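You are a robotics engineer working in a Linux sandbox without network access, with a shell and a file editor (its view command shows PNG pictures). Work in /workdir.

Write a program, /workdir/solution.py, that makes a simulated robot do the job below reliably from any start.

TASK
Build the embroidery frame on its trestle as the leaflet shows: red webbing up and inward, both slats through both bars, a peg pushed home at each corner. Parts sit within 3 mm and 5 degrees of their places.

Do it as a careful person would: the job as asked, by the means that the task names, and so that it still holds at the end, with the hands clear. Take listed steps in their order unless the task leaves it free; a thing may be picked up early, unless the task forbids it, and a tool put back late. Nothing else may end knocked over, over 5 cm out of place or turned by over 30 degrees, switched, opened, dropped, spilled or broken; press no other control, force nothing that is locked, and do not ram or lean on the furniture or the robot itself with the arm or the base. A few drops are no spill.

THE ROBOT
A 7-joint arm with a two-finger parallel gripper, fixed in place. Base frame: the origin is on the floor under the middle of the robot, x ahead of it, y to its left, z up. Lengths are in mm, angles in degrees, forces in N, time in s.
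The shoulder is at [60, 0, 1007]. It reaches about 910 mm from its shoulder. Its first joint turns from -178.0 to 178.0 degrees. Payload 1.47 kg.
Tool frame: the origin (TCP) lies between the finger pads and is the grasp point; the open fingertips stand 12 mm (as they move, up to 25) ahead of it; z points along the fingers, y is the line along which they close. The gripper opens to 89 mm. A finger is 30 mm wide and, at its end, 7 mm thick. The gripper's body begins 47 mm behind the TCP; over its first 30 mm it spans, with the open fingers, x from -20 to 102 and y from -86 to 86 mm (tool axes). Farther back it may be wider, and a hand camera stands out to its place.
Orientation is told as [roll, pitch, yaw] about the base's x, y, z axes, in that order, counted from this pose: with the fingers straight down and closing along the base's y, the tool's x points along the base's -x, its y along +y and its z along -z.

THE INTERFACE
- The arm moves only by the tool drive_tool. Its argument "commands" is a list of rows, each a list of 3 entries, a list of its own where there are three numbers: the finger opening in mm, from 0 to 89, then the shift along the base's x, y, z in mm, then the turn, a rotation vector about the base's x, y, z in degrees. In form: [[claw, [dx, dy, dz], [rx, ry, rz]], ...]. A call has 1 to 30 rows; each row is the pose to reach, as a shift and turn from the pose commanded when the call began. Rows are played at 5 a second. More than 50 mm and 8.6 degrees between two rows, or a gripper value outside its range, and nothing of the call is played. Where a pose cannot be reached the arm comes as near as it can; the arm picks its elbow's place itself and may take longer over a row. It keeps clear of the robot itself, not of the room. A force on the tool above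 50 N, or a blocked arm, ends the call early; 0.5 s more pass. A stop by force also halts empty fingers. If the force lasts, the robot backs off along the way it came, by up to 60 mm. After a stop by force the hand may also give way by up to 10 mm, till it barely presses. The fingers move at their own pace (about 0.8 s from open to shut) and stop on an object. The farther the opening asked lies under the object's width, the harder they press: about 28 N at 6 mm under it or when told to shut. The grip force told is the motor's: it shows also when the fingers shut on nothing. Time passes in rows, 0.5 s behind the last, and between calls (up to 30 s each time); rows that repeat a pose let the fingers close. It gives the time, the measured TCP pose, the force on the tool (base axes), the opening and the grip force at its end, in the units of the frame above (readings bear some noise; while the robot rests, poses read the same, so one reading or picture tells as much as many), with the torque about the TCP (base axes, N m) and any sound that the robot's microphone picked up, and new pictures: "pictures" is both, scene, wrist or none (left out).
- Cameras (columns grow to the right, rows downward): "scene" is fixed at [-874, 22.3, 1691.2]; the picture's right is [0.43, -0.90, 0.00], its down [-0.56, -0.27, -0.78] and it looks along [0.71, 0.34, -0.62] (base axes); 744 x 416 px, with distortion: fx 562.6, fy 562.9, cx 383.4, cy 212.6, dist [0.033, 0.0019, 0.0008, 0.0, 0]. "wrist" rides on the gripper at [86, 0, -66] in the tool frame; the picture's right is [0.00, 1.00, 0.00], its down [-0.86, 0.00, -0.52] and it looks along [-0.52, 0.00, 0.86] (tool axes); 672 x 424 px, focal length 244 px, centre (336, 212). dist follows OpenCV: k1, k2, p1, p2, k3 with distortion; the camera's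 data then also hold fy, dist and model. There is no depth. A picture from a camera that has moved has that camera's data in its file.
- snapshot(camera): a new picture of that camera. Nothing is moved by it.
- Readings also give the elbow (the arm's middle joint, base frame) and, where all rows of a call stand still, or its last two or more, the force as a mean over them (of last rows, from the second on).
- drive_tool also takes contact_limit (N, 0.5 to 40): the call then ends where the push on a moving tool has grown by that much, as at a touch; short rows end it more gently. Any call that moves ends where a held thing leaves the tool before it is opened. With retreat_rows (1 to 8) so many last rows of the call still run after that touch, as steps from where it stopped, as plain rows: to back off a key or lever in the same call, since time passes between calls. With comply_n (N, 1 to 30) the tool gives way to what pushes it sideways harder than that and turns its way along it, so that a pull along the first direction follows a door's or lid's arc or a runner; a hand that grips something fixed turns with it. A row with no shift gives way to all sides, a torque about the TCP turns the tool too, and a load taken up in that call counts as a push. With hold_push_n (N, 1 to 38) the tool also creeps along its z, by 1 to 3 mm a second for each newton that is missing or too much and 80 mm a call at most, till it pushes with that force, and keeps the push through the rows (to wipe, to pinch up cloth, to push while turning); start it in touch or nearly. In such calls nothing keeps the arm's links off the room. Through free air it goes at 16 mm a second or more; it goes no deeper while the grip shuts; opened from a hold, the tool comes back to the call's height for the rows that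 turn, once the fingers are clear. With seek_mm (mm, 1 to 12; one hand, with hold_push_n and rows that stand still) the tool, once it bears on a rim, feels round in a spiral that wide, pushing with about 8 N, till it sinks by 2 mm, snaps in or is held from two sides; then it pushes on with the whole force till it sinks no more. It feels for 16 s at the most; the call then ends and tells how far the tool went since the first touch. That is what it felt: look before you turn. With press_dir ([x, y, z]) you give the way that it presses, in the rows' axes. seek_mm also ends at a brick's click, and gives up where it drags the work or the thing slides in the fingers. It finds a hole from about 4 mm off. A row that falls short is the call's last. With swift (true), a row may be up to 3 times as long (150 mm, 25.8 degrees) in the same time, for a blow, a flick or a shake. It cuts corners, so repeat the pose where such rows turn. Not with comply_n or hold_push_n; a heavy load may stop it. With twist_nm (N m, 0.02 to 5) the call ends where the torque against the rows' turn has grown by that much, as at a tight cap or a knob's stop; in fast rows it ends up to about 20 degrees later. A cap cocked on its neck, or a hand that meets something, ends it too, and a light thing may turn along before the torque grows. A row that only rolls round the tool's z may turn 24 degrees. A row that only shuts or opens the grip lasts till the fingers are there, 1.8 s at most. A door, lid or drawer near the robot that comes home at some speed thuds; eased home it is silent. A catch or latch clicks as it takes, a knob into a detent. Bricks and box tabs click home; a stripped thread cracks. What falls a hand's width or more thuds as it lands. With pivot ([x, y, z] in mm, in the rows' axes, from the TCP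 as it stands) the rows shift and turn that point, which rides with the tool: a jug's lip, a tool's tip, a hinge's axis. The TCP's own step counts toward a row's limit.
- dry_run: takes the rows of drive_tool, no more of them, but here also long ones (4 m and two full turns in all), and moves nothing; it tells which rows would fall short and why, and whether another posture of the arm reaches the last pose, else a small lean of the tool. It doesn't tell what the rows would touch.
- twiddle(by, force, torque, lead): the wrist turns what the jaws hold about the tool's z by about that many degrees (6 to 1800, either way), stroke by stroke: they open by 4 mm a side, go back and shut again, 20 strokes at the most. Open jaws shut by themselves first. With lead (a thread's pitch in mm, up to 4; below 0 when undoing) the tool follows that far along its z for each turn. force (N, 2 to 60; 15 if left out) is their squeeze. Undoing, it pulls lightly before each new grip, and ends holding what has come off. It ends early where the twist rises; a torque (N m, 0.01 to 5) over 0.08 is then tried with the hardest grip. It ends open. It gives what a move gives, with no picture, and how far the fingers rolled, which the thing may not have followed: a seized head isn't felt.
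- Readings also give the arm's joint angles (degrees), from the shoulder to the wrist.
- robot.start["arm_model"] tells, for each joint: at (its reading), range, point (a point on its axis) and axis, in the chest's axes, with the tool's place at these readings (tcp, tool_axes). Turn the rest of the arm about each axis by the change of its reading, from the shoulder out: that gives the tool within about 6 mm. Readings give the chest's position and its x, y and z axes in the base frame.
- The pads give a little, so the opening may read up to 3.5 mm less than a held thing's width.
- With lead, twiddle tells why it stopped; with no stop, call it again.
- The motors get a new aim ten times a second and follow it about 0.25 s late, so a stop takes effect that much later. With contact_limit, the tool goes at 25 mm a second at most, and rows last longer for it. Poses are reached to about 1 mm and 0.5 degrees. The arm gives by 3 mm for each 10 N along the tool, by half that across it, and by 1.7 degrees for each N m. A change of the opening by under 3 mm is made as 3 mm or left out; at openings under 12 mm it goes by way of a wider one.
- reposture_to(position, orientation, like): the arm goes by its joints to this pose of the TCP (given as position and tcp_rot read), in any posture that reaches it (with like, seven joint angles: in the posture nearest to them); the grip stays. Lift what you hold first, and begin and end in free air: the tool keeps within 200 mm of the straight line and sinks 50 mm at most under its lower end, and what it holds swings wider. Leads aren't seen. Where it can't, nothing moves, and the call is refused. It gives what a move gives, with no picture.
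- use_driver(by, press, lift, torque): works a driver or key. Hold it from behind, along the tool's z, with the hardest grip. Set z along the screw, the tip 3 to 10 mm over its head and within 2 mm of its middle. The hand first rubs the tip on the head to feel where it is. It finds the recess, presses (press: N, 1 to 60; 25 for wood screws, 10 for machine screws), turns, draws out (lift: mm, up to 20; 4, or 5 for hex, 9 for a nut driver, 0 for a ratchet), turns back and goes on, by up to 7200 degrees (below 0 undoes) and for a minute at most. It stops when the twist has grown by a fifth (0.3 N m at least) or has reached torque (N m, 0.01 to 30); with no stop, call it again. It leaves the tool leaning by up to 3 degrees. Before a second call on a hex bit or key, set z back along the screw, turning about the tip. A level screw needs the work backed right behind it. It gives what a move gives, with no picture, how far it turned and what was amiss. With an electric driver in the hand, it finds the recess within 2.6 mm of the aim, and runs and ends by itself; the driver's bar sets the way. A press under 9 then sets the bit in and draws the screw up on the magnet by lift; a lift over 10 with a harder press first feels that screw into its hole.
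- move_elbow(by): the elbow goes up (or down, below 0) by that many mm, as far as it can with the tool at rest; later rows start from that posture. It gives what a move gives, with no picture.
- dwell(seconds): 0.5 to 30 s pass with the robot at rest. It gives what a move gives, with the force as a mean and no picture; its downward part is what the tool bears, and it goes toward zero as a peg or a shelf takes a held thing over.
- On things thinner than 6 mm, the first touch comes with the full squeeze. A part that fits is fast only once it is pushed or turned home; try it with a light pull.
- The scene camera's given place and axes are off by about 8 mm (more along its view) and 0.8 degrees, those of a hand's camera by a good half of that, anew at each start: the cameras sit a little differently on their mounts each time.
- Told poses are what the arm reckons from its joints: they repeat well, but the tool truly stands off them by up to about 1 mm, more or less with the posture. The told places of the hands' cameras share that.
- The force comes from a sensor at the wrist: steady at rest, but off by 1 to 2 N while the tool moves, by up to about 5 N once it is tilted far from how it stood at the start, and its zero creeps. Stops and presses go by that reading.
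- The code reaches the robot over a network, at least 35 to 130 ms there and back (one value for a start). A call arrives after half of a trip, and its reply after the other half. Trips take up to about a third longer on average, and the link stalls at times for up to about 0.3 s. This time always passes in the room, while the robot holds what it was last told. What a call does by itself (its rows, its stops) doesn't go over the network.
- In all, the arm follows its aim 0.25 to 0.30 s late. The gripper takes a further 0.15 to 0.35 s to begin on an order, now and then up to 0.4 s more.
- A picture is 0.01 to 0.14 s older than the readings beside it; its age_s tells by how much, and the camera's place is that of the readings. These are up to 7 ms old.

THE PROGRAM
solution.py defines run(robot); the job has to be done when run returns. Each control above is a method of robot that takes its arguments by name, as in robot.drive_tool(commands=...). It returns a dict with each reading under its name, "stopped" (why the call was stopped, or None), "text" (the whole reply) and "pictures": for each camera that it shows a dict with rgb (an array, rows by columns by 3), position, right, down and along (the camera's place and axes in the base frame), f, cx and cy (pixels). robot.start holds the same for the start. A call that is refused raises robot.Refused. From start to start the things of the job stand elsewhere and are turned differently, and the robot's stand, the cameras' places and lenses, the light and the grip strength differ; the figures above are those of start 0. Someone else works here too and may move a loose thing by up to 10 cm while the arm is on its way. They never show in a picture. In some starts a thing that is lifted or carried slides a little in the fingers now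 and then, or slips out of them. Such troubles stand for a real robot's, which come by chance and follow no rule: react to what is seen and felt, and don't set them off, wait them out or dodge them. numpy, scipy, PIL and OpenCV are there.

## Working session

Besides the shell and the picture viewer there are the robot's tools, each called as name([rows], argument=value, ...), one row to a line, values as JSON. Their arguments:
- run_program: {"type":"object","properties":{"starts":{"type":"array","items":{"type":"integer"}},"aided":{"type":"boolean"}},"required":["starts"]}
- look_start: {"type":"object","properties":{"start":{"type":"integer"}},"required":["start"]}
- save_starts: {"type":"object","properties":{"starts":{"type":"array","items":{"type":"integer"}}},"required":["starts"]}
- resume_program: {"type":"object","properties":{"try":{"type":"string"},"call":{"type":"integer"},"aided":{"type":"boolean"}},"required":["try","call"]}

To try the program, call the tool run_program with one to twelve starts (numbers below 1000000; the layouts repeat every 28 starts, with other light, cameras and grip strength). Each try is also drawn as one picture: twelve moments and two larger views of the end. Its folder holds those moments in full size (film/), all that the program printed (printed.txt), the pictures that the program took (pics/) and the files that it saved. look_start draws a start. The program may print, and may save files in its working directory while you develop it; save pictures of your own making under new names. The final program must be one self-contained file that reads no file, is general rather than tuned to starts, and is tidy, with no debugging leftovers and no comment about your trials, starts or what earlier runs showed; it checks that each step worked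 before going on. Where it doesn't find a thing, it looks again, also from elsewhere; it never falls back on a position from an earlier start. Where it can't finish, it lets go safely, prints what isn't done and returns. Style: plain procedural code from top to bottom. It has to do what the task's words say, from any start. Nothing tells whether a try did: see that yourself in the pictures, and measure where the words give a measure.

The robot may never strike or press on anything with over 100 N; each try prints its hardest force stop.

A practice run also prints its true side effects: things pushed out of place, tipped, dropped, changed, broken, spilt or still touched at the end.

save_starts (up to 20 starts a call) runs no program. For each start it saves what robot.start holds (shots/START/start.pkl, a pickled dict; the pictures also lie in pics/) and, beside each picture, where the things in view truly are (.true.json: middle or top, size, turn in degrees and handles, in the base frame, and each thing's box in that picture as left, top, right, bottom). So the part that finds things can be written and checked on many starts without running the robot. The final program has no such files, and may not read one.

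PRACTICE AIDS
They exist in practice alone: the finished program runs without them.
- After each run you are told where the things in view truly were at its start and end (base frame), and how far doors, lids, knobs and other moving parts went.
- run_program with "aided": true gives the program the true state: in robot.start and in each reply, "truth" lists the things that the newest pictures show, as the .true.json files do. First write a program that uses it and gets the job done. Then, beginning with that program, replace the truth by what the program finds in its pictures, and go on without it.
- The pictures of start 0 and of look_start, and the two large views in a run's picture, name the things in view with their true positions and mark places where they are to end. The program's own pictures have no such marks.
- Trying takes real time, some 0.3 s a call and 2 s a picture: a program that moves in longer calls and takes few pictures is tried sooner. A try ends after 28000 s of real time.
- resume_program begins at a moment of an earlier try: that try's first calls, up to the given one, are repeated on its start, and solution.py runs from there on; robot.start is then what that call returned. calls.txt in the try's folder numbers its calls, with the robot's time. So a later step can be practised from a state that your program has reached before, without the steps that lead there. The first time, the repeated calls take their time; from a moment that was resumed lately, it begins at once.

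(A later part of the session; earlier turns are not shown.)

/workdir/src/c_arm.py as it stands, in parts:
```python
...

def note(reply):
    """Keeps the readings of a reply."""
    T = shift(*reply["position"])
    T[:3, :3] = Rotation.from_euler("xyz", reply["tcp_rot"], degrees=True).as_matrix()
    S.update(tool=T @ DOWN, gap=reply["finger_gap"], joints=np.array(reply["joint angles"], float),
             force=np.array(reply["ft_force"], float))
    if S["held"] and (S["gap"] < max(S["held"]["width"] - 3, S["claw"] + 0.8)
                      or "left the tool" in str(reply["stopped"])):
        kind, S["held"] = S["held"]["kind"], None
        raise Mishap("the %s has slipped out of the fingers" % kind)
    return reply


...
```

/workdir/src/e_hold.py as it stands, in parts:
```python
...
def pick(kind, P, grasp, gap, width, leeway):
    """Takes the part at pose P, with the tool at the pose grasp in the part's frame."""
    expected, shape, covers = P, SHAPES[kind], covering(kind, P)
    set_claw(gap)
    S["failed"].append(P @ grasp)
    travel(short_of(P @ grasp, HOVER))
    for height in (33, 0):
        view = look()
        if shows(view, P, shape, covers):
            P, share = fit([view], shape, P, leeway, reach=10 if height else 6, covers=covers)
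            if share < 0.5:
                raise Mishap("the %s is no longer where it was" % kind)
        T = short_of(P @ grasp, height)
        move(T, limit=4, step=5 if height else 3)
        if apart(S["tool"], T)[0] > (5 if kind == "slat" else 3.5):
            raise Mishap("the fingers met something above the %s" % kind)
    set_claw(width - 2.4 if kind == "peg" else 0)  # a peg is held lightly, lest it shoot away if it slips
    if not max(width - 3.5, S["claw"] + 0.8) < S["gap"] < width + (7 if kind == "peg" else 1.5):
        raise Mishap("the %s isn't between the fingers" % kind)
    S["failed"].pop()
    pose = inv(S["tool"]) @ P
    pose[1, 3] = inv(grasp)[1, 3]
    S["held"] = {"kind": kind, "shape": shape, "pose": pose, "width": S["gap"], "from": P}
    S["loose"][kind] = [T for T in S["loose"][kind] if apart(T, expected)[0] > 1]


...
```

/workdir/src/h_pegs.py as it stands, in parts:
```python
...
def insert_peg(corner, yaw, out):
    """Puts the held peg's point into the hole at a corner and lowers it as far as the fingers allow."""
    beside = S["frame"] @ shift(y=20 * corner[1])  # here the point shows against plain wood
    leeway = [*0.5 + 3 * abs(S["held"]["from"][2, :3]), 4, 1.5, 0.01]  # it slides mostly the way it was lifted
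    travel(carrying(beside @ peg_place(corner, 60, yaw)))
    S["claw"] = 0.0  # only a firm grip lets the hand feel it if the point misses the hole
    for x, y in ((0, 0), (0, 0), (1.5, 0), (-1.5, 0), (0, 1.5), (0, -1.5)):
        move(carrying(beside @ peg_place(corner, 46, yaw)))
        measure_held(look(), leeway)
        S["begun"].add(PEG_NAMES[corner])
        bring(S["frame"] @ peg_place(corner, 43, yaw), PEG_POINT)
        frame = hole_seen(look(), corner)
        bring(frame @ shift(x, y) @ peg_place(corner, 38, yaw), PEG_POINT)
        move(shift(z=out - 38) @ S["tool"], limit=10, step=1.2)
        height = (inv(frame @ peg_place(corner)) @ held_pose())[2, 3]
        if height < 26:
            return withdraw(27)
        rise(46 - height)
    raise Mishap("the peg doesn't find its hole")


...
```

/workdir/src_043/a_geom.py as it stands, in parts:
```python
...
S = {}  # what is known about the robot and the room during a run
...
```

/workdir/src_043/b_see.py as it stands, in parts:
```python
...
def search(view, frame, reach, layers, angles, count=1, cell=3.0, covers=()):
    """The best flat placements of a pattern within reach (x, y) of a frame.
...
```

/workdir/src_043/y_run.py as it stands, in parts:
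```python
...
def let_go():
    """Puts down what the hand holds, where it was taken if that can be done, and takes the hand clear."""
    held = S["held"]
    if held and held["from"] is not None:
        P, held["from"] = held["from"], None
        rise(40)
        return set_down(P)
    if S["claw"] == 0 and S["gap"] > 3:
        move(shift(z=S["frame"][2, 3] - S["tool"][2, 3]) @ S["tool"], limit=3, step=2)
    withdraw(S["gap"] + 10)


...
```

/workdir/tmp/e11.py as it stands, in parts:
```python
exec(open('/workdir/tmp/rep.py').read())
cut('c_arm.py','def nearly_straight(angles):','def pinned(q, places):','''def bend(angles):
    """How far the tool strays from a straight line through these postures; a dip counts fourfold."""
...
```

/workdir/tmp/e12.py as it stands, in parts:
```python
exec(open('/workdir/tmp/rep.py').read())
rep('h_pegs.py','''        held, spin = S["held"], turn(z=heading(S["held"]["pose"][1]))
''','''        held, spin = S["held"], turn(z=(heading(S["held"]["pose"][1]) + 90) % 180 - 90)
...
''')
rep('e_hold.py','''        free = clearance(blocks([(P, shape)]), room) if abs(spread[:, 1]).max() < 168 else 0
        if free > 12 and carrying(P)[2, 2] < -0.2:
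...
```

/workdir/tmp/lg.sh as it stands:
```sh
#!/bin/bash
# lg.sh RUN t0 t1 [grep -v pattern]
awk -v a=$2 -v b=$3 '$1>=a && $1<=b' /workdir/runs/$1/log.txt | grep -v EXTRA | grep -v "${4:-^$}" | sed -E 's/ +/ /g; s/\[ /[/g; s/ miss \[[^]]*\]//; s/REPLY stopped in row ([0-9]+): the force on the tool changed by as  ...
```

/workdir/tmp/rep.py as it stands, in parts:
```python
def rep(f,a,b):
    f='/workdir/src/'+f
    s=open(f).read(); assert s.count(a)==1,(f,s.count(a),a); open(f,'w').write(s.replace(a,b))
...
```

```bash
cd /workdir; python3 tmp/slips.py 47; W=200 tmp/lg.sh 047_start149 440 470 | grep -v "fit \|easiest\|plan_peg"; echo;  W=200 tmp/lg.sh 047_start146 495 512 | grep -v "fit \|easiest\|plan_peg"; echo; W=200 tmp/lg.sh 047_start146 570 690 | grep -v "fit \|easiest\|out_of_place\|claw 89\|see_peg" | head -70
```

```text
047_start145 532 w 14.3 dt 7 at [235 -14 107] -> [[231, -57, 7]] d [43] []
047_start146 509 w 14.3 dt 10 at [189 -40 160] -> [] d [] [2]
047_start146 584 w 14.7 dt 3 at [284   3  69] -> [[304, 12, 7]] d [21] []
047_start147 492 w 14.9 dt 12 at [212  69 139] -> [[189, 53, 7]] d [28] []
047_start149 465 w 14.7 dt 19 at [ 127 -110  118] -> [] d [] [1, 2, 1]
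 440 move True limit 4 [453.85 -91.92 60.89] [-0.43 -0.01 -0.03] F [0.8 1.4 -0.7] [6 46 0 75 2 77 4]
 441 look 65 tool [453.92 -91.85 61.29 -21.05 -8.31 -132.84] gap 27.3
 444 move True limit 4 [454.6 -92.42 28.09] [0.74 -0.05 0.15] F [1.1 1.2 -1. ] [6 49 0 76 2 73 4]
 446 claw 12.6 14.7 F [0.9 1.5 -1.3] grip 8.3
 446 PICKED peg 3
 447 move True limit 5 [454.39 -92.49 29.79] [-0.21 -0.07 -0.3 ] F [1. 1.3 -1.1] [6 49 0 75 2 74 4]
 449 move True [454.02 -92.49 90.29] [-0.42 -0. 0.5 ] F [1. 1.4 -1. ] [6 45 0 73 2 81 4]
 450 reposture [433.35 -75.27 99.31] [7 44 0 72 4 82 -6] like off 0.0
 452 reposture [412.4 -57.2 108.42] [8 44 1 71 6 82 -16] like off 1.0
 452 reposture [389.4 -40.2 118.65] [9 44 2 71 9 84 -26] like off 1.0
 454 reposture [367.13 -39.45 120.17] [10 43 2 71 11 86 -36] like off 1.0
 454 reposture [345.28 -39.42 122.99] [11 43 2 72 14 88 -47] like off 0.0
 456 reposture [323.43 -39.81 127.31] [10 43 5 72 15 90 -57] like off 3.0
 456 reposture [301.87 -39.91 129.03] [12 43 2 72 19 92 -68] like off 0.0
 457 reposture [280.16 -39.73 131.64] [11 43 5 73 20 94 -77] like off 3.0
 458 reposture [258.32 -39.84 135.76] [13 43 3 74 23 96 -88] like off 1.0
 459 reposture [236.54 -39.87 136.98] [15 43 2 74 27 98 -99] like off 1.0
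 460 reposture [214.34 -39.91 140.1 ] [14 44 5 74 28 100 -108] like off 2.0
 461 reposture [193.41 -40.36 143.62] [15 44 4 75 31 101 -119] like off 1.0
 462 reposture [170.18 -63.38 136.44] [15 45 5 78 32 105 -128] like off 2.0
 463 reposture [148.57 -86.75 132.56] [15 46 6 81 33 108 -139] like off 3.0
 464 reposture [128.6 -109.2 132.18] [16 46 6 83 34 112 -149] like off 3.0
 465 REPLY stopped in row 1: the held thing left the tool; the commanded pose is now the measured one | clock: 465.4 position: [392.0, 282.1, 859.1] tcp_rot: [-0.1, 71.9, -15.0] ft_force: [3.7, 2.5, -
 465 HEARD thud
 465 MISHAP the peg has slipped out of the fingers
 467 HEARD thud, thud
 467 claw 10.0 9.9 F [3.7 2.5 -4.9] grip 0.0
 468 HEARD thud
 468 move True [152.12 -95.37 127.76] [0.08 -0.16 0.18] F [3.9 2.4 -5. ] [14 52 6 74 33 116 -148]
 469 move True [152. -94.81 149.16] [-0.14 0.57 -0.7 ] F [3.7 2.2 -5.1] [14 50 7 74 33 117 -146]
 470 claw 89 88.8 F [3.8 2.3 -4.9] grip 0.0

 497 move True limit 4 [278.73 1.69 28.17] [-0.2 -0. 0.13] F [0.2 0.2 0.4] [15 46 1 83 -18 62 -49]
 499 claw 12.6 14.3 F [0.1 0.2 0.4] grip 5.2
 499 PICKED peg 4
 500 move True limit 5 [278.73 1.69 30.47] [0. -0.14 0.1 ] F [0.3 0.1 0.1] [15 45 1 84 -18 62 -49]
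 502 move True [278.64 1.37 90.27] [-0.14 -0.28 -0.2 ] F [0. 0.1 -0.3] [15 40 2 82 -17 68 -51]
 504 reposture [265.52 -10.96 116.67] [12 38 5 81 -14 75 -60] like off 2.0
 505 reposture [249.29 -22.31 143.68] [12 35 3 80 -8 80 -71] like off 0.0
 506 reposture [234.67 -32.02 146.69] [9 35 6 80 -4 84 -80] like off 2.0
 506 reposture [220.19 -40.32 152.09] [7 36 6 78 2 89 -91] like off 1.0
 508 reposture [203.79 -40.34 154.61] [6 37 6 77 7 93 -101] like off 1.0
 509 REPLY the held thing left the tool; the commanded pose is now the measured one | clock: 509.0 position: [555.6, 146.9, 900.2] tcp_rot: [-23.4, 25.0, -65.9] ft_force: [0.2, 0.2, 0.4] ft_torque: [-
 509 HEARD thud, thud
 509 MISHAP the peg has slipped out of the fingers
 510 claw 22.3 22.4 F [0. 0.1 0.3] grip 0.1
 512 move True [203.94 -33. 184.41] [-0.41 -0.47 -0.45] F [-0.1 0.1 0.2] [2 41 10 67 11 102 -109]
 512 move True [203.8 -33. 184.51] [-0.14 -0. 0.1 ] F [0. 0.5 0.3] [2 41 10 67 11 102 -109]

 573 reposture [283.39 3.27 113.27] [15 40 2 79 -18 72 -51] like off 1.0
 573 look 82 tool [283.39 2.99 113.37 -9.7 -16.23 -59.84] gap 26.8
 576 move True limit 4 [283.84 3.8 60.87] [0.33 0.42 -0.22] F [0. 0. 0.5] [14 44 2 82 -18 65 -49]
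 577 look 83 tool [283.84 3.94 61.17 -9.07 -16.11 -59.98] gap 26.8
 580 move True limit 4 [283.6 3.75 28.27] [0.37 0.6 0.2 ] F [0.1 0.1 2.1] [14 47 2 81 -19 63 -49]
 581 claw 12.6 14.7 F [1. -1.3 2.5] grip 4.1
 581 PICKED peg 6
 582 move True limit 5 [282.9 3.32 28.97] [-1.27 0.56 -1.3 ] F [0.1 0.1 0.2] [14 46 2 82 -19 63 -49]
 584 REPLY stopped in row 5: the held thing left the tool; the commanded pose is now the measured one | clock: 583.7 position: [652.5, 109.5, 808.9] tcp_rot: [0.0, -18.0, -104.9] ft_force: [0.1, 0.1, 
 584 MISHAP the peg has slipped out of the fingers
 585 claw 22.8 22.9 F [0.1 0.2 0.2] grip 0.0
 586 move True [283.7 3.11 150.07] [-0.21 0.64 0.3 ] F [-0.1 -0.2 0.5] [14 38 3 76 -17 76 -53]
 590 reposture [19.27 -54.3 178.15] [25 -11 4 145 46 32 -82] like off 2.0
 591 look 84 tool [19.48 -54.08 178.05 16.07 28. -58.59] gap 88.9
 591 CHECK doubted []
 594 reposture [330.96 -99.94 278.57] [6 1 -13 115 33 48 -71] like off 13.0
 594 look 85 tool [329.33 -99.44 278.07 24.32 24.34 -87.73] gap 88.9
 594 find_parts ('block',) [[373, 60, 15, 0, 0, 177]]
 594 find_pegs () [[304, 12, 7, 30, -110, -110]]
 594 plan_peg 0.6 [304. 12. 7. 30. -110. -110.] ((27, 15, np.True_), 'tilt 18', 'skew 0')
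 598 reposture [267.62 -4.3 95.58] [60 30 -46 124 3 10 40] like off 0.0
 599 look 86 tool [267.55 -4.37 95.68 41.51 9.05 -150.29] gap 88.9
 599 find_pegs () [[304, 12, 7, 30, -110, -110]]
 599 plan_peg 0.6 [304. 12. 7. 30. -110. -110.] ((27, 15, np.True_), 'tilt 18', 'skew -0')
 601 claw 27 26.8 F [0.2 0.2 0.4] grip 0.1
 603 reposture [265.79 29.72 70.7 ] [39 38 -24 98 -6 42 -8] like off 2.0
 604 reposture [302.96 13.69 112.76] [15 44 1 72 -17 74 -54] like off 0.0
 605 look 87 tool [303.1 13.69 112.96 -9.48 -16.22 -59.33] gap 26.8
 608 move True limit 4 [302.36 12.73 61.76] [0.08 -0.38 0.69] F [0.2 -0.1 -0.1] [15 47 1 75 -17 68 -52]
 609 look 88 tool [302.14 12.66 61.76 -9.49 -16.21 -59.43] gap 26.8
 612 move True limit 4 [303.18 13.46 28.06] [0.56 0.36 0.01] F [-0.5 0.1 1.3] [14 50 0 75 -18 65 -51]
 613 claw 12.6 14.3 F [0.5 0.3 2.6] grip 4.0
 613 PICKED peg 7
 614 move True limit 5 [303.04 13.04 29.06] [0.78 -0.35 -1. ] F [0.7 0.1 0.7] [14 50 0 75 -18 65 -51]
 616 move True [302.52 13. 89.66] [-0.57 -0. 0.6 ] F [0.2 0.1 0.3] [14 45 1 74 -17 71 -53]
 618 reposture [287.06 -1.38 103.66] [11 44 4 73 -14 77 -62] like off 2.0
 619 reposture [267.86 -12.59 118.77] [11 42 3 74 -8 81 -72] like off 1.0
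 620 reposture [251.54 -26.82 120.88] [8 41 6 74 -4 86 -82] like off 3.0
 620 reposture [233.81 -38.37 126.98] [8 41 4 74 2 90 -92] like off 0.0
 622 reposture [216.14 -39.81 129. ] [4 41 8 74 6 93 -101] like off 3.0
 622 reposture [199.67 -39.62 136.11] [4 42 7 73 12 96 -112] like off 1.0
 623 reposture [181.5 -40.28 137.73] [2 43 8 73 17 99 -122] like off 2.0
 624 reposture [164.25 -39.6 144.04] [0 44 9 73 22 102 -131] like off 2.0
 625 reposture [146.97 -79.71 133.33] [-2 46 8 77 26 109 -141] like off 1.0
 626 reposture [130.6 -115.08 132.12] [-6 48 8 81 29 115 -151] like off 2.0
 628 move True [129.6 -114.09 118.22] [-0.56 0.51 -0.04] F [0.3 0.6 0.1] [-6 50 8 80 28 114 -151]
 628 look 89 tool [129.67 -114.02 118.32 -9.93 71.94 12.88] gap 14.3
 629 move True [130.92 -94.64 115.33] [-0.01 -0.07 -0.02] F [0.4 0.5 -0.1] [-5 52 9 76 29 114 -148]
 630 look 90 tool [130.85 -94.57 115.33 -9.86 71.34 12.16] gap 14.3
 631 move True [130.21 -93.79 110.43] [-0.52 -0.19 -0.24] F [-0.1 0.4 0.2] [-4 54 9 75 29 114 -148]
 635 move True limit 10 [131.11 -93.42 88.83] [0.92 0.35 0.4 ] F [0. 0. 0.4] [-4 56 9 74 28 113 -149]
 636 claw 27 26.4 F [-0.1 0.1 0.3] grip 0.1
 638 move True [158.54 -86.46 97.22] [0. -0.54 -0.91] F [0. 0.3 0.4] [-6 61 9 64 28 118 -147]
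 639 move True [158.02 -86.64 150.12] [-0.57 -0.14 0.3 ] F [0.1 0.5 0. ] [-6 56 10 65 29 122 -144]
 640 claw 0 0.0 F [0.1 0.4 0.4] grip 22.6
 643 reposture [109.83 -100. 171.85] [18 -4 4 131 1 53 -98] like off 4.0
 643 move True [110.16 -100.76 148.05] [0.11 -0.72 0.75] F [0.4 -0.1 0.3] [18 -2 4 133 0 49 -98]
 644 look 91 tool [110.02 -100.76 148.15 -0.18 -0.02 -15.03] gap 0.0
 645 move True [110.48 -99.25 106.85] [0.46 0.76 -0.55] F [0.1 -0.1 0. ] [18 3 4 135 0 42 -98]
 649 TOUCH row 15
 649 move False limit 30 [110.55 -99.18 101.95] [0.55 0.82 23.65] F [-1.1 -0.6 2.2] [18 3 4 136 -1 41 -98]
 650 move True [109.6 -101.33 146.85] [-0.46 -1.29 -0.45] F [-0.2 -0.1 0. ] [18 -2 4 133 0 49 -99]
 650 look 92 tool [109.74 -101.05 146.85 -0.05 0.26 -14.53] gap 0.0
 652 move True [109.28 -101.15 196.75] [-0.49 -0.07 -0.1 ] F [0.3 0. 0.2] [18 -6 4 129 1 57 -99]
 656 reposture [328.76 -99.16 278.07] [3 1 -10 115 33 48 -71] like off 11.0
 657 look 93 tool [329.05 -99.73 278.17 24.27 24.37 -87.54] gap 88.9
 657 find_parts ('block',) [[373, 60, 15, 0, 0, 177]]
 657 find_pegs () []
 659 reposture [33.51 -190.25 177.85] [19 -26 -10 153 32 59 -113] like off 0.0
 660 look 94 tool [34. -190.04 178.05 8.02 30.47 -29.06] gap 88.9
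```

```bash
cd /workdir && cat > tmp/e1.py <<'E'
exec(open('/workdir/tmp/rep.py').read())
rep('h_pegs.py','''    S["claw"] = 0.0  # only a firm grip lets the hand feel it if the point misses the hole
''','')
rep('h_pegs.py','limit=10, step=1.2','limit=5, step=1.2')
E
python3 tmp/e1.py && ./mk.sh; W=170 tmp/lg.sh 047_start145 280 312 | grep -v "fit \|easiest\|plan_peg\|out_of" | tail -22; echo;  W=170 tmp/lg.sh 047_start145 636 665 | grep -v "fit \|easiest\|plan_peg\|out_of\|see_peg"| head -22; W=170 tmp/lg.sh 047_start150 230 243 | grep -v "fit " | tail -5
```

```text
1865 solution.py
 282 PICKED peg 1
 284 move True [401.9 -110.92 126.26] [-0.07 -0.21 0.5 ] F [0.5 0.7 0.2] [10 18 -1 111 0 51 27]
 286 reposture [383.65 -86.2 126.86] [11 20 2 108 -1 52 20] like off 2.0
 287 reposture [365.25 -62.89 129.07] [15 22 0 105 0 53 12] like off 1.0
 288 reposture [343.1 -39.78 129.97] [16 24 3 102 -1 55 4] like off 3.0
 289 reposture [314.21 -28.05 132.97] [21 25 0 100 1 58 -8] like off 0.0
 290 reposture [285.52 -19.21 135.38] [24 26 1 97 0 62 -20] like off 1.0
 291 reposture [257.15 5.18 137.88] [28 28 1 92 0 64 -32] like off 1.0
 292 MISHAP the peg has slipped out of the fingers
 294 claw 22.7 22.9 F [0.6 0.4 0.6] grip 0.0
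 295 move True [226.66 27.03 149.89] [-0.35 -0.49 -0.1 ] F [0.6 0.5 0. ] [30 30 2 87 0 67 -44]
 296 claw 89 88.7 F [0.6 0.5 0. ] grip 0.1
 300 reposture [-19.89 -54.55 178.39] [60 0 4 133 -44 34 83] like off 3.0
 301 look 45 tool [-19.82 -54.48 178.59 32.26 18.59 -116.72] gap 88.7
 301 CHECK doubted []
 302 claw 89 88.7 F [0.6 0.4 0.5] grip 0.1
 306 reposture [330.24 -99.88 278.36] [14 -12 -2 131 27 37 -51] like off 1.0
 306 look 46 tool [329.95 -99.74 277.96 24.39 24.38 -87.62] gap 88.7
 306 find_parts ('block',) [[409, -89, 15, 0, 0, 164]]
 306 find_pegs () [[318, 224, 8, 89, -14, -14], [339, -82, 7, 90, 2, 2], [356, 70, 8, 9, 123, 123], [227, 62, 7, 17, 118, 118]]
 308 claw 89 88.7 F [0.4 1. 0.3] grip 0.0
 312 reposture [298.59 -83.8 95.67] [34 14 -5 127 -48 39 110] like off 3.0

 636 reposture [315.85 69.82 92.59] [24 34 0 98 10 33 -19] like off 1.0
 637 reposture [315.15 69.96 93.09] [23 34 1 98 16 32 -30] like off 1.0
 638 reposture [314.44 70.53 94.09] [24 34 -1 99 23 32 -42] like off 1.0
 639 reposture [313.45 70.39 94.79] [20 33 3 100 26 31 -51] like off 2.0
 640 reposture [313.73 70.39 95.89] [19 33 3 101 33 30 -62] like off 2.0
 641 reposture [313.63 55.33 95.49] [18 31 4 104 39 31 -73] like off 2.0
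 642 reposture [313.31 41.33 97.09] [19 29 1 106 47 33 -84] like off 1.0
 644 reposture [313.11 17.57 97.98] [15 26 4 111 51 34 -94] like off 1.0
 645 MISHAP the peg has slipped out of the fingers
 646 claw 22.4 22.3 F [0.6 0.9 -0.1] grip 0.0
 648 move True [321.16 -19.01 123.38] [0.73 -0.67 0.26] F [0.9 0.5 -0.2] [12 19 2 116 54 39 -104]
 648 move True [320.59 -19.3 149.98] [-0.57 -0.28 -0. ] F [0.7 0. -0.2] [12 16 1 116 52 41 -100]
 650 claw 89 88.3 F [1. 0.5 -0.5] grip 0.0
 655 reposture [-20.25 -55.05 177.99] [59 -1 5 133 -44 34 83] like off 4.0
 656 look 82 tool [-20.03 -54.55 178.19 32.15 18.67 -116.33] gap 88.3
 656 CHECK doubted []
 657 claw 89 88.3 F [0.9 0.6 0. ] grip 0.0
 661 reposture [329.81 -100.02 278.56] [14 -12 -2 131 27 37 -51] like off 0.0
 662 look 83 tool [329.53 -100.02 278.46 24.13 24.16 -87.57] gap 88.3
 662 find_parts ('block',) [[409, -89, 15, 0, 0, 164]]
 662 find_pegs () [[307, 6, 7, 87, 26, 26]]
 663 claw 89 88.3 F [0.8 0.9 0.1] grip 0.1
 242 TOUCH row 23
 242 move False limit 6 [-186.52 98.32 65.91] [-43.56 0.44 0.01] F [0. 1.6 -0.5] [88 38 20 94 -15 51 -67]
 242 MISHAP the slat sticks in the first bar
 243 TOUCH row 3
 243 move False limit 3 [-187.82 98.21 65.01] [-1.3 -0.11 65. ] F [-0.6 0.4 1.1] [88 38 20 94 -15 51 -67]
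```

run_program(starts=[155,156,157,158,159,161,162,163,164,165,166,167], aided=true)

```text
start 155: the program ran to its end; ended at 830 s after 544 calls; force stops 0; side effects: none; picture: runs/048_start155/film.png
truly, at the start (base frame, mm): frame bar middle [549.0, 376.0, 755.0], turned -60.0 degrees; frame slat middle [240.0, 645.0, 755.0], turned 57.0 degrees; frame bar middle [584.0, 231.0, 755.0], turned -46.0 degrees; frame slat middle [294.0, 610.0, 755.0], turned 57.0 degrees; corner peg middle [589.0, 6.0, 747.0], turned 9.0 degrees; corner peg middle [669.0, 79.0, 747.0], turned 19.0 degrees; corner peg middle [800.0, 214.0, 747.0], turned -25.0 degrees; corner peg middle [708.0, 391.0, 747.0], turned 145.0 degrees; corner peg block middle [648.0, 181.0, 755.0], turned -45.0 degrees
truly, at the end (base frame, mm): frame bar middle [304.0, 525.0, 789.0], turned -45.0 degrees; frame slat middle [450.0, 521.0, 787.0], turned 135.0 degrees; frame bar middle [454.0, 376.0, 789.0], turned 135.0 degrees; frame slat middle [308.0, 380.0, 787.0], turned 135.0 degrees; corner peg middle [527.0, 444.0, 793.0], turned 72.0 degrees; corner peg middle [372.0, 598.0, 793.0], turned -30.0 degrees; corner peg middle [386.0, 302.0, 793.0], turned -93.0 degrees; corner peg middle [230.0, 458.0, 793.0], turned 105.0 degrees; slat rest middle [267.0, 628.0, 746.0], turned -33.0 degrees; leaflet middle [705.0, 617.0, 873.0], turned -40.0 degrees; corner peg block middle [648.0, 181.0, 755.0], turned -45.0 degrees
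Trying again: the peg is no longer where it was
Trying again: the peg has slipped out of the fingers
Trying again: the peg has slipped out of the fingers
Trying again: the peg has slipped out of the fingers
Trying again: the peg has slipped out of the fingers
The frame is built.
calls 545 looks 105 cpu 37 ['265', '378', '427', '557', '752']

start 156: the program ran to its end; ended at 640 s after 394 calls; force stops 0; side effects: none; picture: runs/048_start156/film.png
truly, at the start (base frame, mm): frame bar middle [475.0, 366.0, 755.0], turned -43.0 degrees; frame slat middle [79.0, 712.0, 755.0], turned 42.0 degrees; frame bar middle [537.0, 321.0, 755.0], turned -41.0 degrees; frame slat middle [121.0, 665.0, 755.0], turned 42.0 degrees; corner peg middle [499.0, 104.0, 747.0], turned -154.0 degrees; corner peg middle [603.0, 146.0, 747.0], turned 151.0 degrees; corner peg middle [630.0, 264.0, 770.0], turned -38.0 degrees; corner peg middle [708.0, 165.0, 747.0], turned 163.0 degrees; corner peg block middle [616.0, 246.0, 755.0], turned -38.0 degrees
truly, at the end (base frame, mm): frame bar middle [269.0, 560.0, 789.0], turned -45.0 degrees; frame slat middle [414.0, 557.0, 787.0], turned 135.0 degrees; frame bar middle [418.0, 411.0, 789.0], turned 135.0 degrees; frame slat middle [273.0, 415.0, 787.0], turned -45.0 degrees; corner peg middle [336.0, 634.0, 793.0], turned -137.0 degrees; corner peg middle [196.0, 493.0, 793.0], turned 11.0 degrees; corner peg middle [492.0, 479.0, 793.0], turned -129.0 degrees; corner peg middle [351.0, 338.0, 793.0], turned -4.0 degrees; slat rest middle [100.0, 688.0, 746.0], turned -48.0 degrees; leaflet middle [640.0, 670.0, 873.0], turned -30.0 degrees; corner peg block middle [616.0, 246.0, 755.0], turned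 -38.0 degrees
The frame is built.
calls 395 looks 83 cpu 25 []

start 157: the program ran to its end; ended at 592 s after 391 calls; force stops 0; side effects: none; picture: runs/048_start157/film.png
truly, at the start (base frame, mm): frame bar middle [585.0, 397.0, 755.0], turned -41.0 degrees; frame slat middle [217.0, 657.0, 755.0], turned 27.0 degrees; frame bar middle [655.0, 322.0, 755.0], turned -39.0 degrees; frame slat middle [246.0, 600.0, 755.0], turned 27.0 degrees; corner peg middle [628.0, 91.0, 747.0], turned -118.0 degrees; corner peg middle [565.0, 139.0, 747.0], turned -82.0 degrees; corner peg middle [713.0, 96.0, 747.0], turned 7.0 degrees; corner peg middle [785.0, 309.0, 747.0], turned 57.0 degrees
truly, at the end (base frame, mm): frame bar middle [340.0, 560.0, 789.0], turned -45.0 degrees; frame slat middle [485.0, 556.0, 787.0], turned -45.0 degrees; frame bar middle [489.0, 411.0, 789.0], turned 135.0 degrees; frame slat middle [344.0, 415.0, 787.0], turned -45.0 degrees; corner peg middle [408.0, 634.0, 793.0], turned 89.0 degrees; corner peg middle [421.0, 338.0, 793.0], turned -122.0 degrees; corner peg middle [563.0, 478.0, 793.0], turned -165.0 degrees; corner peg middle [266.0, 493.0, 793.0], turned -61.0 degrees; slat rest middle [231.0, 629.0, 746.0], turned -62.0 degrees; leaflet middle [722.0, 649.0, 873.0], turned -48.0 degrees; corner peg block middle [683.0, 217.0, 755.0], turned -45.0 degrees
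The frame is built.
calls 392 looks 76 cpu 26 []

start 158: the program ran to its end; ended at 579 s after 361 calls; force stops 0; side effects: none; picture: runs/048_start158/film.png
truly, at the start (base frame, mm): frame bar middle [441.0, 289.0, 755.0], turned -41.0 degrees; frame slat middle [60.0, 677.0, 755.0], turned 36.0 degrees; frame bar middle [516.0, 259.0, 755.0], turned -49.0 degrees; frame slat middle [98.0, 625.0, 755.0], turned 36.0 degrees; corner peg middle [580.0, 57.0, 747.0], turned 108.0 degrees; corner peg middle [629.0, 210.0, 770.0], turned -52.0 degrees; corner peg middle [664.0, 238.0, 770.0], turned -52.0 degrees; corner peg middle [513.0, 161.0, 747.0], turned 2.0 degrees; corner peg block middle [647.0, 224.0, 755.0], turned -52.0 degrees; leaflet middle [609.0, 619.0, 873.0], turned -33.0 degrees
truly, at the end (base frame, mm): frame bar middle [384.0, 375.0, 789.0], turned 135.0 degrees; frame slat middle [379.0, 521.0, 787.0], turned 135.0 degrees; frame bar middle [234.0, 525.0, 789.0], turned -45.0 degrees; frame slat middle [238.0, 379.0, 787.0], turned -45.0 degrees; corner peg middle [160.0, 457.0, 793.0], turned -80.0 degrees; corner peg middle [458.0, 443.0, 793.0], turned 1.0 degrees; corner peg middle [302.0, 598.0, 793.0], turned 126.0 degrees; corner peg middle [316.0, 301.0, 793.0], turned -101.0 degrees; slat rest middle [79.0, 651.0, 746.0], turned -54.0 degrees; leaflet middle [609.0, 619.0, 873.0], turned -33.0 degrees
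Trying again: the peg has slipped out of the fingers
The frame is built.
calls 362 looks 78 cpu 22 ['413']

start 159: the program ran to its end; ended at 631 s after 402 calls; force stops 0; side effects: none; picture: runs/048_start159/film.png
truly, at the start (base frame, mm): frame bar middle [514.0, 311.0, 755.0], turned -41.0 degrees; frame slat middle [182.0, 627.0, 755.0], turned 51.0 degrees; frame bar middle [571.0, 252.0, 755.0], turned -52.0 degrees; frame slat middle [232.0, 587.0, 755.0], turned 51.0 degrees; corner peg middle [669.0, 71.0, 747.0], turned 60.0 degrees; corner peg middle [470.0, 97.0, 747.0], turned -123.0 degrees; corner peg middle [597.0, 186.0, 747.0], turned 145.0 degrees; corner peg middle [802.0, 215.0, 747.0], turned 12.0 degrees; corner peg block middle [648.0, 181.0, 755.0], turned -45.0 degrees
truly, at the end (base frame, mm): frame bar middle [304.0, 525.0, 789.0], turned -45.0 degrees; frame slat middle [450.0, 521.0, 787.0], turned 135.0 degrees; frame bar middle [454.0, 376.0, 789.0], turned 135.0 degrees; frame slat middle [309.0, 380.0, 787.0], turned 135.0 degrees; corner peg middle [372.0, 598.0, 793.0], turned 74.0 degrees; corner peg middle [527.0, 443.0, 793.0], turned -51.0 degrees; corner peg middle [231.0, 458.0, 793.0], turned -4.0 degrees; corner peg middle [387.0, 302.0, 793.0], turned 0.0 degrees; slat rest middle [207.0, 607.0, 746.0], turned -39.0 degrees; leaflet middle [657.0, 636.0, 873.0], turned -33.0 degrees; corner peg block middle [648.0, 181.0, 755.0], turned -45.0 degrees
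The frame is built.
calls 403 looks 80 cpu 27 []

start 161: the program ran to its end; ended at 640 s after 395 calls; force stops 0; side effects: none; picture: runs/048_start161/film.png
truly, at the start (base frame, mm): frame bar middle [476.0, 312.0, 755.0], turned 142.0 degrees; frame slat middle [92.0, 684.0, 755.0], turned 70.0 degrees; frame bar middle [548.0, 280.0, 755.0], turned -45.0 degrees; frame slat middle [152.0, 663.0, 755.0], turned 70.0 degrees; corner peg middle [538.0, 120.0, 747.0], turned -115.0 degrees; corner peg middle [695.0, 183.0, 747.0], turned 129.0 degrees; corner peg middle [626.0, 251.0, 770.0], turned -51.0 degrees; corner peg middle [743.0, 358.0, 747.0], turned 84.0 degrees; corner peg block middle [608.0, 237.0, 755.0], turned -51.0 degrees
truly, at the end (base frame, mm): frame bar middle [418.0, 411.0, 789.0], turned 135.0 degrees; frame slat middle [414.0, 557.0, 787.0], turned 135.0 degrees; frame bar middle [269.0, 560.0, 789.0], turned -45.0 degrees; frame slat middle [273.0, 415.0, 787.0], turned -45.0 degrees; corner peg middle [336.0, 634.0, 793.0], turned -134.0 degrees; corner peg middle [351.0, 338.0, 793.0], turned 30.0 degrees; corner peg middle [492.0, 479.0, 793.0], turned -160.0 degrees; corner peg middle [196.0, 493.0, 793.0], turned 45.0 degrees; slat rest middle [123.0, 673.0, 746.0], turned -20.0 degrees; leaflet middle [588.0, 680.0, 873.0], turned -31.0 degrees; corner peg block middle [608.0, 237.0, 755.0], turned -51.0 degrees
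The frame is built.
calls 396 looks 83 cpu 25 []

start 162: the program ran to its end; ended at 697 s after 451 calls; force stops 0; side effects: none; picture: runs/048_start162/film.png
truly, at the start (base frame, mm): frame bar middle [201.0, 456.0, 755.0], turned 12.0 degrees; frame slat middle [-345.0, 484.0, 755.0], turned 78.0 degrees; frame bar middle [294.0, 525.0, 755.0], turned -4.0 degrees; frame slat middle [-282.0, 470.0, 755.0], turned 78.0 degrees; corner peg middle [338.0, 328.0, 747.0], turned -13.0 degrees; corner peg middle [470.0, 418.0, 747.0], turned -144.0 degrees; corner peg middle [458.0, 529.0, 747.0], turned 113.0 degrees; corner peg middle [462.0, 679.0, 747.0], turned 66.0 degrees; corner peg block middle [380.0, 486.0, 755.0], turned 0.0 degrees
truly, at the end (base frame, mm): frame bar middle [105.0, 486.0, 789.0], turned -180.0 degrees; frame slat middle [0.0, 586.0, 787.0], turned -180.0 degrees; frame bar middle [-106.0, 486.0, 789.0], turned 0.0 degrees; frame slat middle [0.0, 386.0, 787.0], turned -180.0 degrees; corner peg middle [111.0, 386.0, 793.0], turned -69.0 degrees; corner peg middle [110.0, 587.0, 793.0], turned -108.0 degrees; corner peg middle [-110.0, 586.0, 793.0], turned -104.0 degrees; corner peg middle [-109.0, 386.0, 793.0], turned -105.0 degrees; slat rest middle [-313.0, 477.0, 746.0], turned -12.0 degrees; corner peg block middle [380.0, 486.0, 755.0], turned 0.0 degrees; leaflet middle [57.0, 824.0, 873.0], turned 10.0 degrees
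The frame is built.
calls 434 looks 91 cpu 34 []

start 163: the program ran to its end; ended at 620 s after 383 calls; force stops 0; side effects: none; picture: runs/048_start163/film.png
truly, at the start (base frame, mm): frame bar middle [515.0, 331.0, 755.0], turned 122.0 degrees; frame slat middle [180.0, 690.0, 755.0], turned 49.0 degrees; frame bar middle [546.0, 225.0, 755.0], turned -44.0 degrees; frame slat middle [228.0, 648.0, 755.0], turned 49.0 degrees; corner peg middle [541.0, 58.0, 747.0], turned -163.0 degrees; corner peg middle [613.0, 86.0, 747.0], turned 116.0 degrees; corner peg middle [729.0, 143.0, 747.0], turned 1.0 degrees; corner peg middle [696.0, 227.0, 747.0], turned 146.0 degrees; corner peg block middle [619.0, 180.0, 755.0], turned -39.0 degrees
truly, at the end (base frame, mm): frame bar middle [418.0, 340.0, 789.0], turned 135.0 degrees; frame slat middle [414.0, 486.0, 787.0], turned 135.0 degrees; frame bar middle [269.0, 490.0, 789.0], turned -45.0 degrees; frame slat middle [273.0, 344.0, 787.0], turned -45.0 degrees; corner peg middle [492.0, 407.0, 793.0], turned 37.0 degrees; corner peg middle [337.0, 563.0, 793.0], turned 64.0 degrees; corner peg middle [196.0, 422.0, 793.0], turned 46.0 degrees; corner peg middle [350.0, 267.0, 793.0], turned 119.0 degrees; slat rest middle [204.0, 669.0, 746.0], turned -41.0 degrees; corner peg block middle [619.0, 180.0, 755.0], turned -39.0 degrees; leaflet middle [548.0, 732.0, 873.0], turned -46.0 degrees
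The frame is built.
calls 384 looks 80 cpu 22 []

start 164: the program ran to its end; ended at 720 s after 442 calls; force stops 0; side effects: none; picture: runs/048_start164/film.png
truly, at the start (base frame, mm): frame bar middle [235.0, 611.0, 755.0], turned -17.0 degrees; frame slat middle [-254.0, 594.0, 755.0], turned 104.0 degrees; frame bar middle [342.0, 565.0, 755.0], turned 0.0 degrees; frame slat middle [-192.0, 609.0, 755.0], turned 104.0 degrees; corner peg middle [493.0, 473.0, 747.0], turned -92.0 degrees; corner peg middle [500.0, 550.0, 747.0], turned 145.0 degrees; corner peg middle [392.0, 602.0, 747.0], turned -13.0 degrees; corner peg middle [472.0, 680.0, 747.0], turned -130.0 degrees
truly, at the end (base frame, mm): frame bar middle [156.0, 586.0, 789.0], turned 180.0 degrees; frame slat middle [50.0, 686.0, 787.0], turned 180.0 degrees; frame bar middle [-55.0, 587.0, 789.0], turned 0.0 degrees; frame slat middle [50.0, 487.0, 787.0], turned 180.0 degrees; corner peg middle [160.0, 686.0, 793.0], turned -124.0 degrees; corner peg middle [-60.0, 687.0, 793.0], turned 180.0 degrees; corner peg middle [-60.0, 487.0, 793.0], turned 103.0 degrees; corner peg middle [161.0, 487.0, 793.0], turned 105.0 degrees; slat rest middle [-222.0, 602.0, 746.0], turned 14.0 degrees; corner peg block middle [430.0, 586.0, 755.0], turned 0.0 degrees; leaflet middle [-2.0, 927.0, 873.0], turned -11.0 degrees
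Trying again: the peg is no longer where it was
Trying again: the peg has slipped out of the fingers
The frame is built.
calls 443 looks 93 cpu 29 ['588', '629']

start 165: the program ran to its end; ended at 633 s after 397 calls; force stops 0; side effects: none; picture: runs/048_start165/film.png
truly, at the start (base frame, mm): frame bar middle [267.0, 573.0, 755.0], turned -179.0 degrees; frame slat middle [-220.0, 545.0, 755.0], turned 113.0 degrees; frame bar middle [331.0, 515.0, 755.0], turned -1.0 degrees; frame slat middle [-161.0, 570.0, 755.0], turned 113.0 degrees; corner peg middle [529.0, 451.0, 747.0], turned -146.0 degrees; corner peg middle [536.0, 639.0, 747.0], turned 96.0 degrees; corner peg middle [351.0, 563.0, 747.0], turned 174.0 degrees; corner peg middle [378.0, 667.0, 747.0], turned -6.0 degrees; slat rest middle [-190.0, 558.0, 746.0], turned 23.0 degrees
truly, at the end (base frame, mm): frame bar middle [155.0, 536.0, 789.0], turned 180.0 degrees; frame slat middle [51.0, 636.0, 787.0], turned 180.0 degrees; frame bar middle [-55.0, 537.0, 789.0], turned 0.0 degrees; frame slat middle [50.0, 437.0, 787.0], turned 180.0 degrees; corner peg middle [160.0, 436.0, 793.0], turned -70.0 degrees; corner peg middle [-59.0, 437.0, 793.0], turned -74.0 degrees; corner peg middle [-60.0, 637.0, 793.0], turned 163.0 degrees; corner peg middle [160.0, 637.0, 793.0], turned -120.0 degrees; slat rest middle [-191.0, 557.0, 746.0], turned 23.0 degrees; leaflet middle [66.0, 850.0, 873.0], turned 1.0 degrees; corner peg block middle [419.0, 512.0, 755.0], turned -4.0 degrees
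The frame is built.
calls 398 looks 76 cpu 26 []

start 166: the program ran to its end; ended at 682 s after 416 calls; force stops 0; side effects: none; picture: runs/048_start166/film.png
truly, at the start (base frame, mm): frame bar middle [536.0, 316.0, 755.0], turned 128.0 degrees; frame slat middle [138.0, 672.0, 755.0], turned 62.0 degrees; frame bar middle [647.0, 305.0, 755.0], turned 131.0 degrees; frame slat middle [195.0, 641.0, 755.0], turned 62.0 degrees; corner peg middle [627.0, 14.0, 747.0], turned 153.0 degrees; corner peg middle [703.0, 100.0, 747.0], turned -151.0 degrees; corner peg middle [509.0, 127.0, 747.0], turned -178.0 degrees; corner peg middle [745.0, 277.0, 747.0], turned -177.0 degrees
truly, at the end (base frame, mm): frame bar middle [418.0, 340.0, 789.0], turned 135.0 degrees; frame slat middle [415.0, 485.0, 787.0], turned 135.0 degrees; frame bar middle [270.0, 489.0, 789.0], turned -45.0 degrees; frame slat middle [274.0, 344.0, 787.0], turned -45.0 degrees; corner peg middle [493.0, 408.0, 793.0], turned 63.0 degrees; corner peg middle [337.0, 563.0, 793.0], turned 89.0 degrees; corner peg middle [196.0, 422.0, 793.0], turned 26.0 degrees; corner peg middle [351.0, 267.0, 793.0], turned -31.0 degrees; slat rest middle [166.0, 657.0, 746.0], turned -28.0 degrees; leaflet middle [523.0, 725.0, 873.0], turned -48.0 degrees; corner peg block middle [612.0, 146.0, 755.0], turned -45.0 degrees
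Trying again: the bar has slipped out of the fingers
The frame is built.
calls 416 looks 83 cpu 24 ['91']

start 167: the program ran to its end; ended at 626 s after 394 calls; force stops 0; side effects: none; picture: runs/048_start167/film.png
truly, at the start (base frame, mm): frame bar middle [224.0, 396.0, 755.0], turned 10.0 degrees; frame slat middle [-283.0, 493.0, 755.0], turned 108.0 degrees; frame bar middle [331.0, 442.0, 755.0], turned -1.0 degrees; frame slat middle [-222.0, 512.0, 755.0], turned 108.0 degrees; corner peg middle [437.0, 278.0, 764.0], turned -54.0 degrees; corner peg middle [399.0, 360.0, 764.0], turned 91.0 degrees; corner peg middle [526.0, 472.0, 747.0], turned 138.0 degrees; corner peg middle [422.0, 489.0, 747.0], turned -116.0 degrees; slat rest middle [-252.0, 503.0, 746.0], turned 18.0 degrees; leaflet middle [113.0, 745.0, 873.0], turned 5.0 degrees
truly, at the end (base frame, mm): frame bar middle [-55.0, 437.0, 789.0], turned 0.0 degrees; frame slat middle [51.0, 536.0, 787.0], turned 180.0 degrees; frame bar middle [156.0, 436.0, 789.0], turned 180.0 degrees; frame slat middle [50.0, 336.0, 787.0], turned 0.0 degrees; corner peg middle [-60.0, 337.0, 793.0], turned 29.0 degrees; corner peg middle [160.0, 337.0, 793.0], turned 16.0 degrees; corner peg middle [-60.0, 537.0, 793.0], turned -88.0 degrees; corner peg middle [161.0, 537.0, 793.0], turned -75.0 degrees; leaflet middle [113.0, 745.0, 873.0], turned 5.0 degrees; slat rest middle [-253.0, 503.0, 746.0], turned 18.0 degrees; corner peg block middle [427.0, 343.0, 755.0], turned -18.0 degrees
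Trying again: the peg is no longer where it was
Trying again: the peg is no longer where it was
The frame is built.
calls 395 looks 89 cpu 26 ['263', '533']
```

```bash
cd /workdir; cp -r src src_048; cat > tmp/slips2.py <<'E'
import glob,re,ast,sys
import numpy as np
for f in sorted(glob.glob('/workdir/runs/%s*/log.txt'%sys.argv[1])):
    L=open(f).read().split('\n')
    for i,l in enumerate(L):
        if 'MISHAP the peg has slipped' in l:
            k=max(j for j in range(i) if 'PICKED peg' in L[j])
            last=[x for x in L[k:i] if re.search(r' (move|reposture) ',x)]
            p=np.array(re.search(r'\[(.*?)\]',last[-1])[1].split(),float) if last else np.zeros(3)
            width=[x for x in L[k-3:k] if ' claw ' in x][-1].split()[3]
            before=[]
            for x in [x for x in L[:k] if 'find_pegs' in x][-3:]: before+=ast.literal_eval(x[x.index('['):])
            new=[]
            for x in L[i:]:
                if 'PICKED' in x: break
                if 'find_pegs' in x:
                    new=[q for q in ast.literal_eval(x[x.index('['):]) if all(np.hypot(q[0]-b[0],q[1]-b[1])>9 for b in before)]
                    if new: break
            print(f.split('/')[-2],l.split()[0],'w',width,'dt',int(l.split()[0])-int(L[k].split()[0]),'last',p.round(0).astype(int),'->',[q[:3] for q in new][:2],[int(np.hypot(q[0]-p[0],q[1]-p[1])) for q in new][:2], 'told' if 'left the tool' in ''.join(L[i-2:i]) else 'gap')
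E
python3 tmp/slips2.py 048; python3 - <<'E'
import glob,re,numpy as np
for pre in ('042','048'):
    out=[];touch=0;n=0;see=[]
    for f in glob.glob('/workdir/runs/%s*/log.txt'%pre):
        L=open(f).read().split('\n')
        for i,l in enumerate(L):
            if 'PICKED peg' in l:
                for x in L[i+1:i+60]:
                    if ' claw ' in x: break
                    if 'fit peg' in x:
                        out.append([float(v) for v in re.findall(r'\[(.*?)\]',x)[-1].split()]+[float(re.search(r'share (\S+)',x)[1])]); break
            if ' claw 27 ' in l and re.search(r'move \w+ limit (5|10) ',L[i-1]):
                n+=1; touch+='False' in L[i-1]
                s=[x for x in L[i:i+40] if 'see_peg' in x]
                if s: see.append(float(s[0].split()[-1]))
    out=np.array(out); print(pre,len(out),'sd',out.std(0).round(2),'max',abs(out).max(0),'min share',out[:,6].min(),'insert stops',touch,n,'out',np.round(sorted(see)[-6:],1))
E
grep -h "limit 12" runs/04[78]*/log.txt | python3 -c "
import sys,re,numpy as np
z=[float(re.findall(r'\[(.*?)\]',l)[2].split()[2]) for l in sys.stdin]
print(len(z),np.round(sorted(z),1)[-14:])"; grep -h "PICKED peg" -B1 runs/048*/log.txt | grep claw | awk '{print $NF}' | sort -n | sed -n '1p;2p;3p;$p' | tr '\n' ' '
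```

```text
048_start155 378 w 14.8 dt 12 last [217  23 129] -> [[160, 136, 8]] [126] told
048_start155 427 w 49.7 dt 11 last [268  44  96] -> [[276, 13, 8]] [32] gap
048_start155 557 w 14.8 dt 22 last [238 -28 137] -> [[225, -108, 8]] [81] told
048_start155 752 w 14.8 dt 5 last [280   1  91] -> [[250, 40, 8]] [48] told
048_start158 413 w 14.7 dt 2 last [478 -70  30] -> [[507, -88, 7]] [34] told
048_start164 629 w 14.7 dt 10 last [238  33 112] -> [[191, 40, 8]] [47] told
042 48 sd [0.2  0.64 0.1  0.35 0.48 0.   0.05] max [0.37 3.14 0.53 1.01 1.06 0.   1.  ] min share 0.76 insert stops 0 48 out [1.  1.  1.1 1.1 1.2 1.3]
048 48 sd [0.16 0.64 0.26 0.63 0.5  0.   0.07] max [0.3  2.14 1.64 2.15 1.2  0.01 1.  ] min share 0.66 insert stops 0 48 out [0.3 0.3 0.6 0.6 0.7 2.3]
62 [ 5.7  6.   6.   6.1  6.1  6.2  6.2  6.4  6.9  7.1  7.1  7.2  8.9 10.3]
2.8 2.9 3.0 8.5 
```

```bash
cd /workdir && cat > tmp/e1.py <<'E'
exec(open('/workdir/tmp/rep.py').read())
rep('c_arm.py','''def note(reply):''','''def gripping():
    """Whether something keeps the fingers from closing as far as they were told."""
    return S["gap"] > S["claw"] + 1


def note(reply):''')
rep('c_arm.py','''    if S["held"] and (S["gap"] < max(S["held"]["width"] - 3, S["claw"] + 0.8)
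                      or "left the tool" in str(reply["stopped"])):''',
'''    if S["held"] and (not gripping() or S["gap"] < S["held"]["width"] - 3 or "left the tool" in str(reply["stopped"])):''')
rep('e_hold.py','''    if not max(width - 3.5, S["claw"] + 0.8) < S["gap"] < width + (7 if kind == "peg" else 1.5):''',
'''    if not (gripping() and -3.5 < S["gap"] - width < (7 if kind == "peg" else 1.5)):''')
rep('y_run.py','''    if S["claw"] == 0 and S["gap"] > 3:''','''    if gripping():''')
E
python3 tmp/e1.py && ./mk.sh final && awk 'length>120{print FNR": "length}' solution.py; diff solution_final_3.py solution.py; cp solution.py solution_final_4.py
```

```text
1751 solution.py
436a437,441
> def gripping():
>     """Whether something keeps the fingers from closing as far as they were told."""
>     return S["gap"] > S["claw"] + 1
> 
> 
443c448
<     if S["held"] and (S["gap"] < S["held"]["width"] - 3 or "left the tool" in str(reply["stopped"])):
---
>     if S["held"] and (not gripping() or S["gap"] < S["held"]["width"] - 3 or "left the tool" in str(reply["stopped"])):
1014,1015c1019,1020
<     set_claw(0)
<     if not -3.5 < S["gap"] - width < (7 if kind == "peg" else 1.5):
---
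>     set_claw(width - 2.4 if kind == "peg" else 0)  # a peg is held lightly, lest it shoot away if it slips
>     if not (gripping() and -3.5 < S["gap"] - width < (7 if kind == "peg" else 1.5)):
1155c1160
<         move(shift(z=-16) @ S["tool"], limit=7, step=2)
---
>         move(shift(z=-16) @ S["tool"], limit=12, step=2)
1588c1593
<         move(shift(z=out - 38) @ S["tool"], limit=10, step=1.2)
---
>         move(shift(z=out - 38) @ S["tool"], limit=5, step=1.2)
1669c1674
<     if S["claw"] == 0 and S["gap"] > 3:
---
>     if gripping():
```

```bash
cd /workdir && cmp solution.py solution_final_4.py && wc solution.py && python3 -c "import ast;ast.parse(open('solution.py').read())" && grep -n "gripping" solution.py
```

```text
 1751 11463 81959 solution.py
437:def gripping():
448:    if S["held"] and (not gripping() or S["gap"] < S["held"]["width"] - 3 or "left the tool" in str(reply["stopped"])):
1020:    if not (gripping() and -3.5 < S["gap"] - width < (7 if kind == "peg" else 1.5)):
1674:    if gripping():
```

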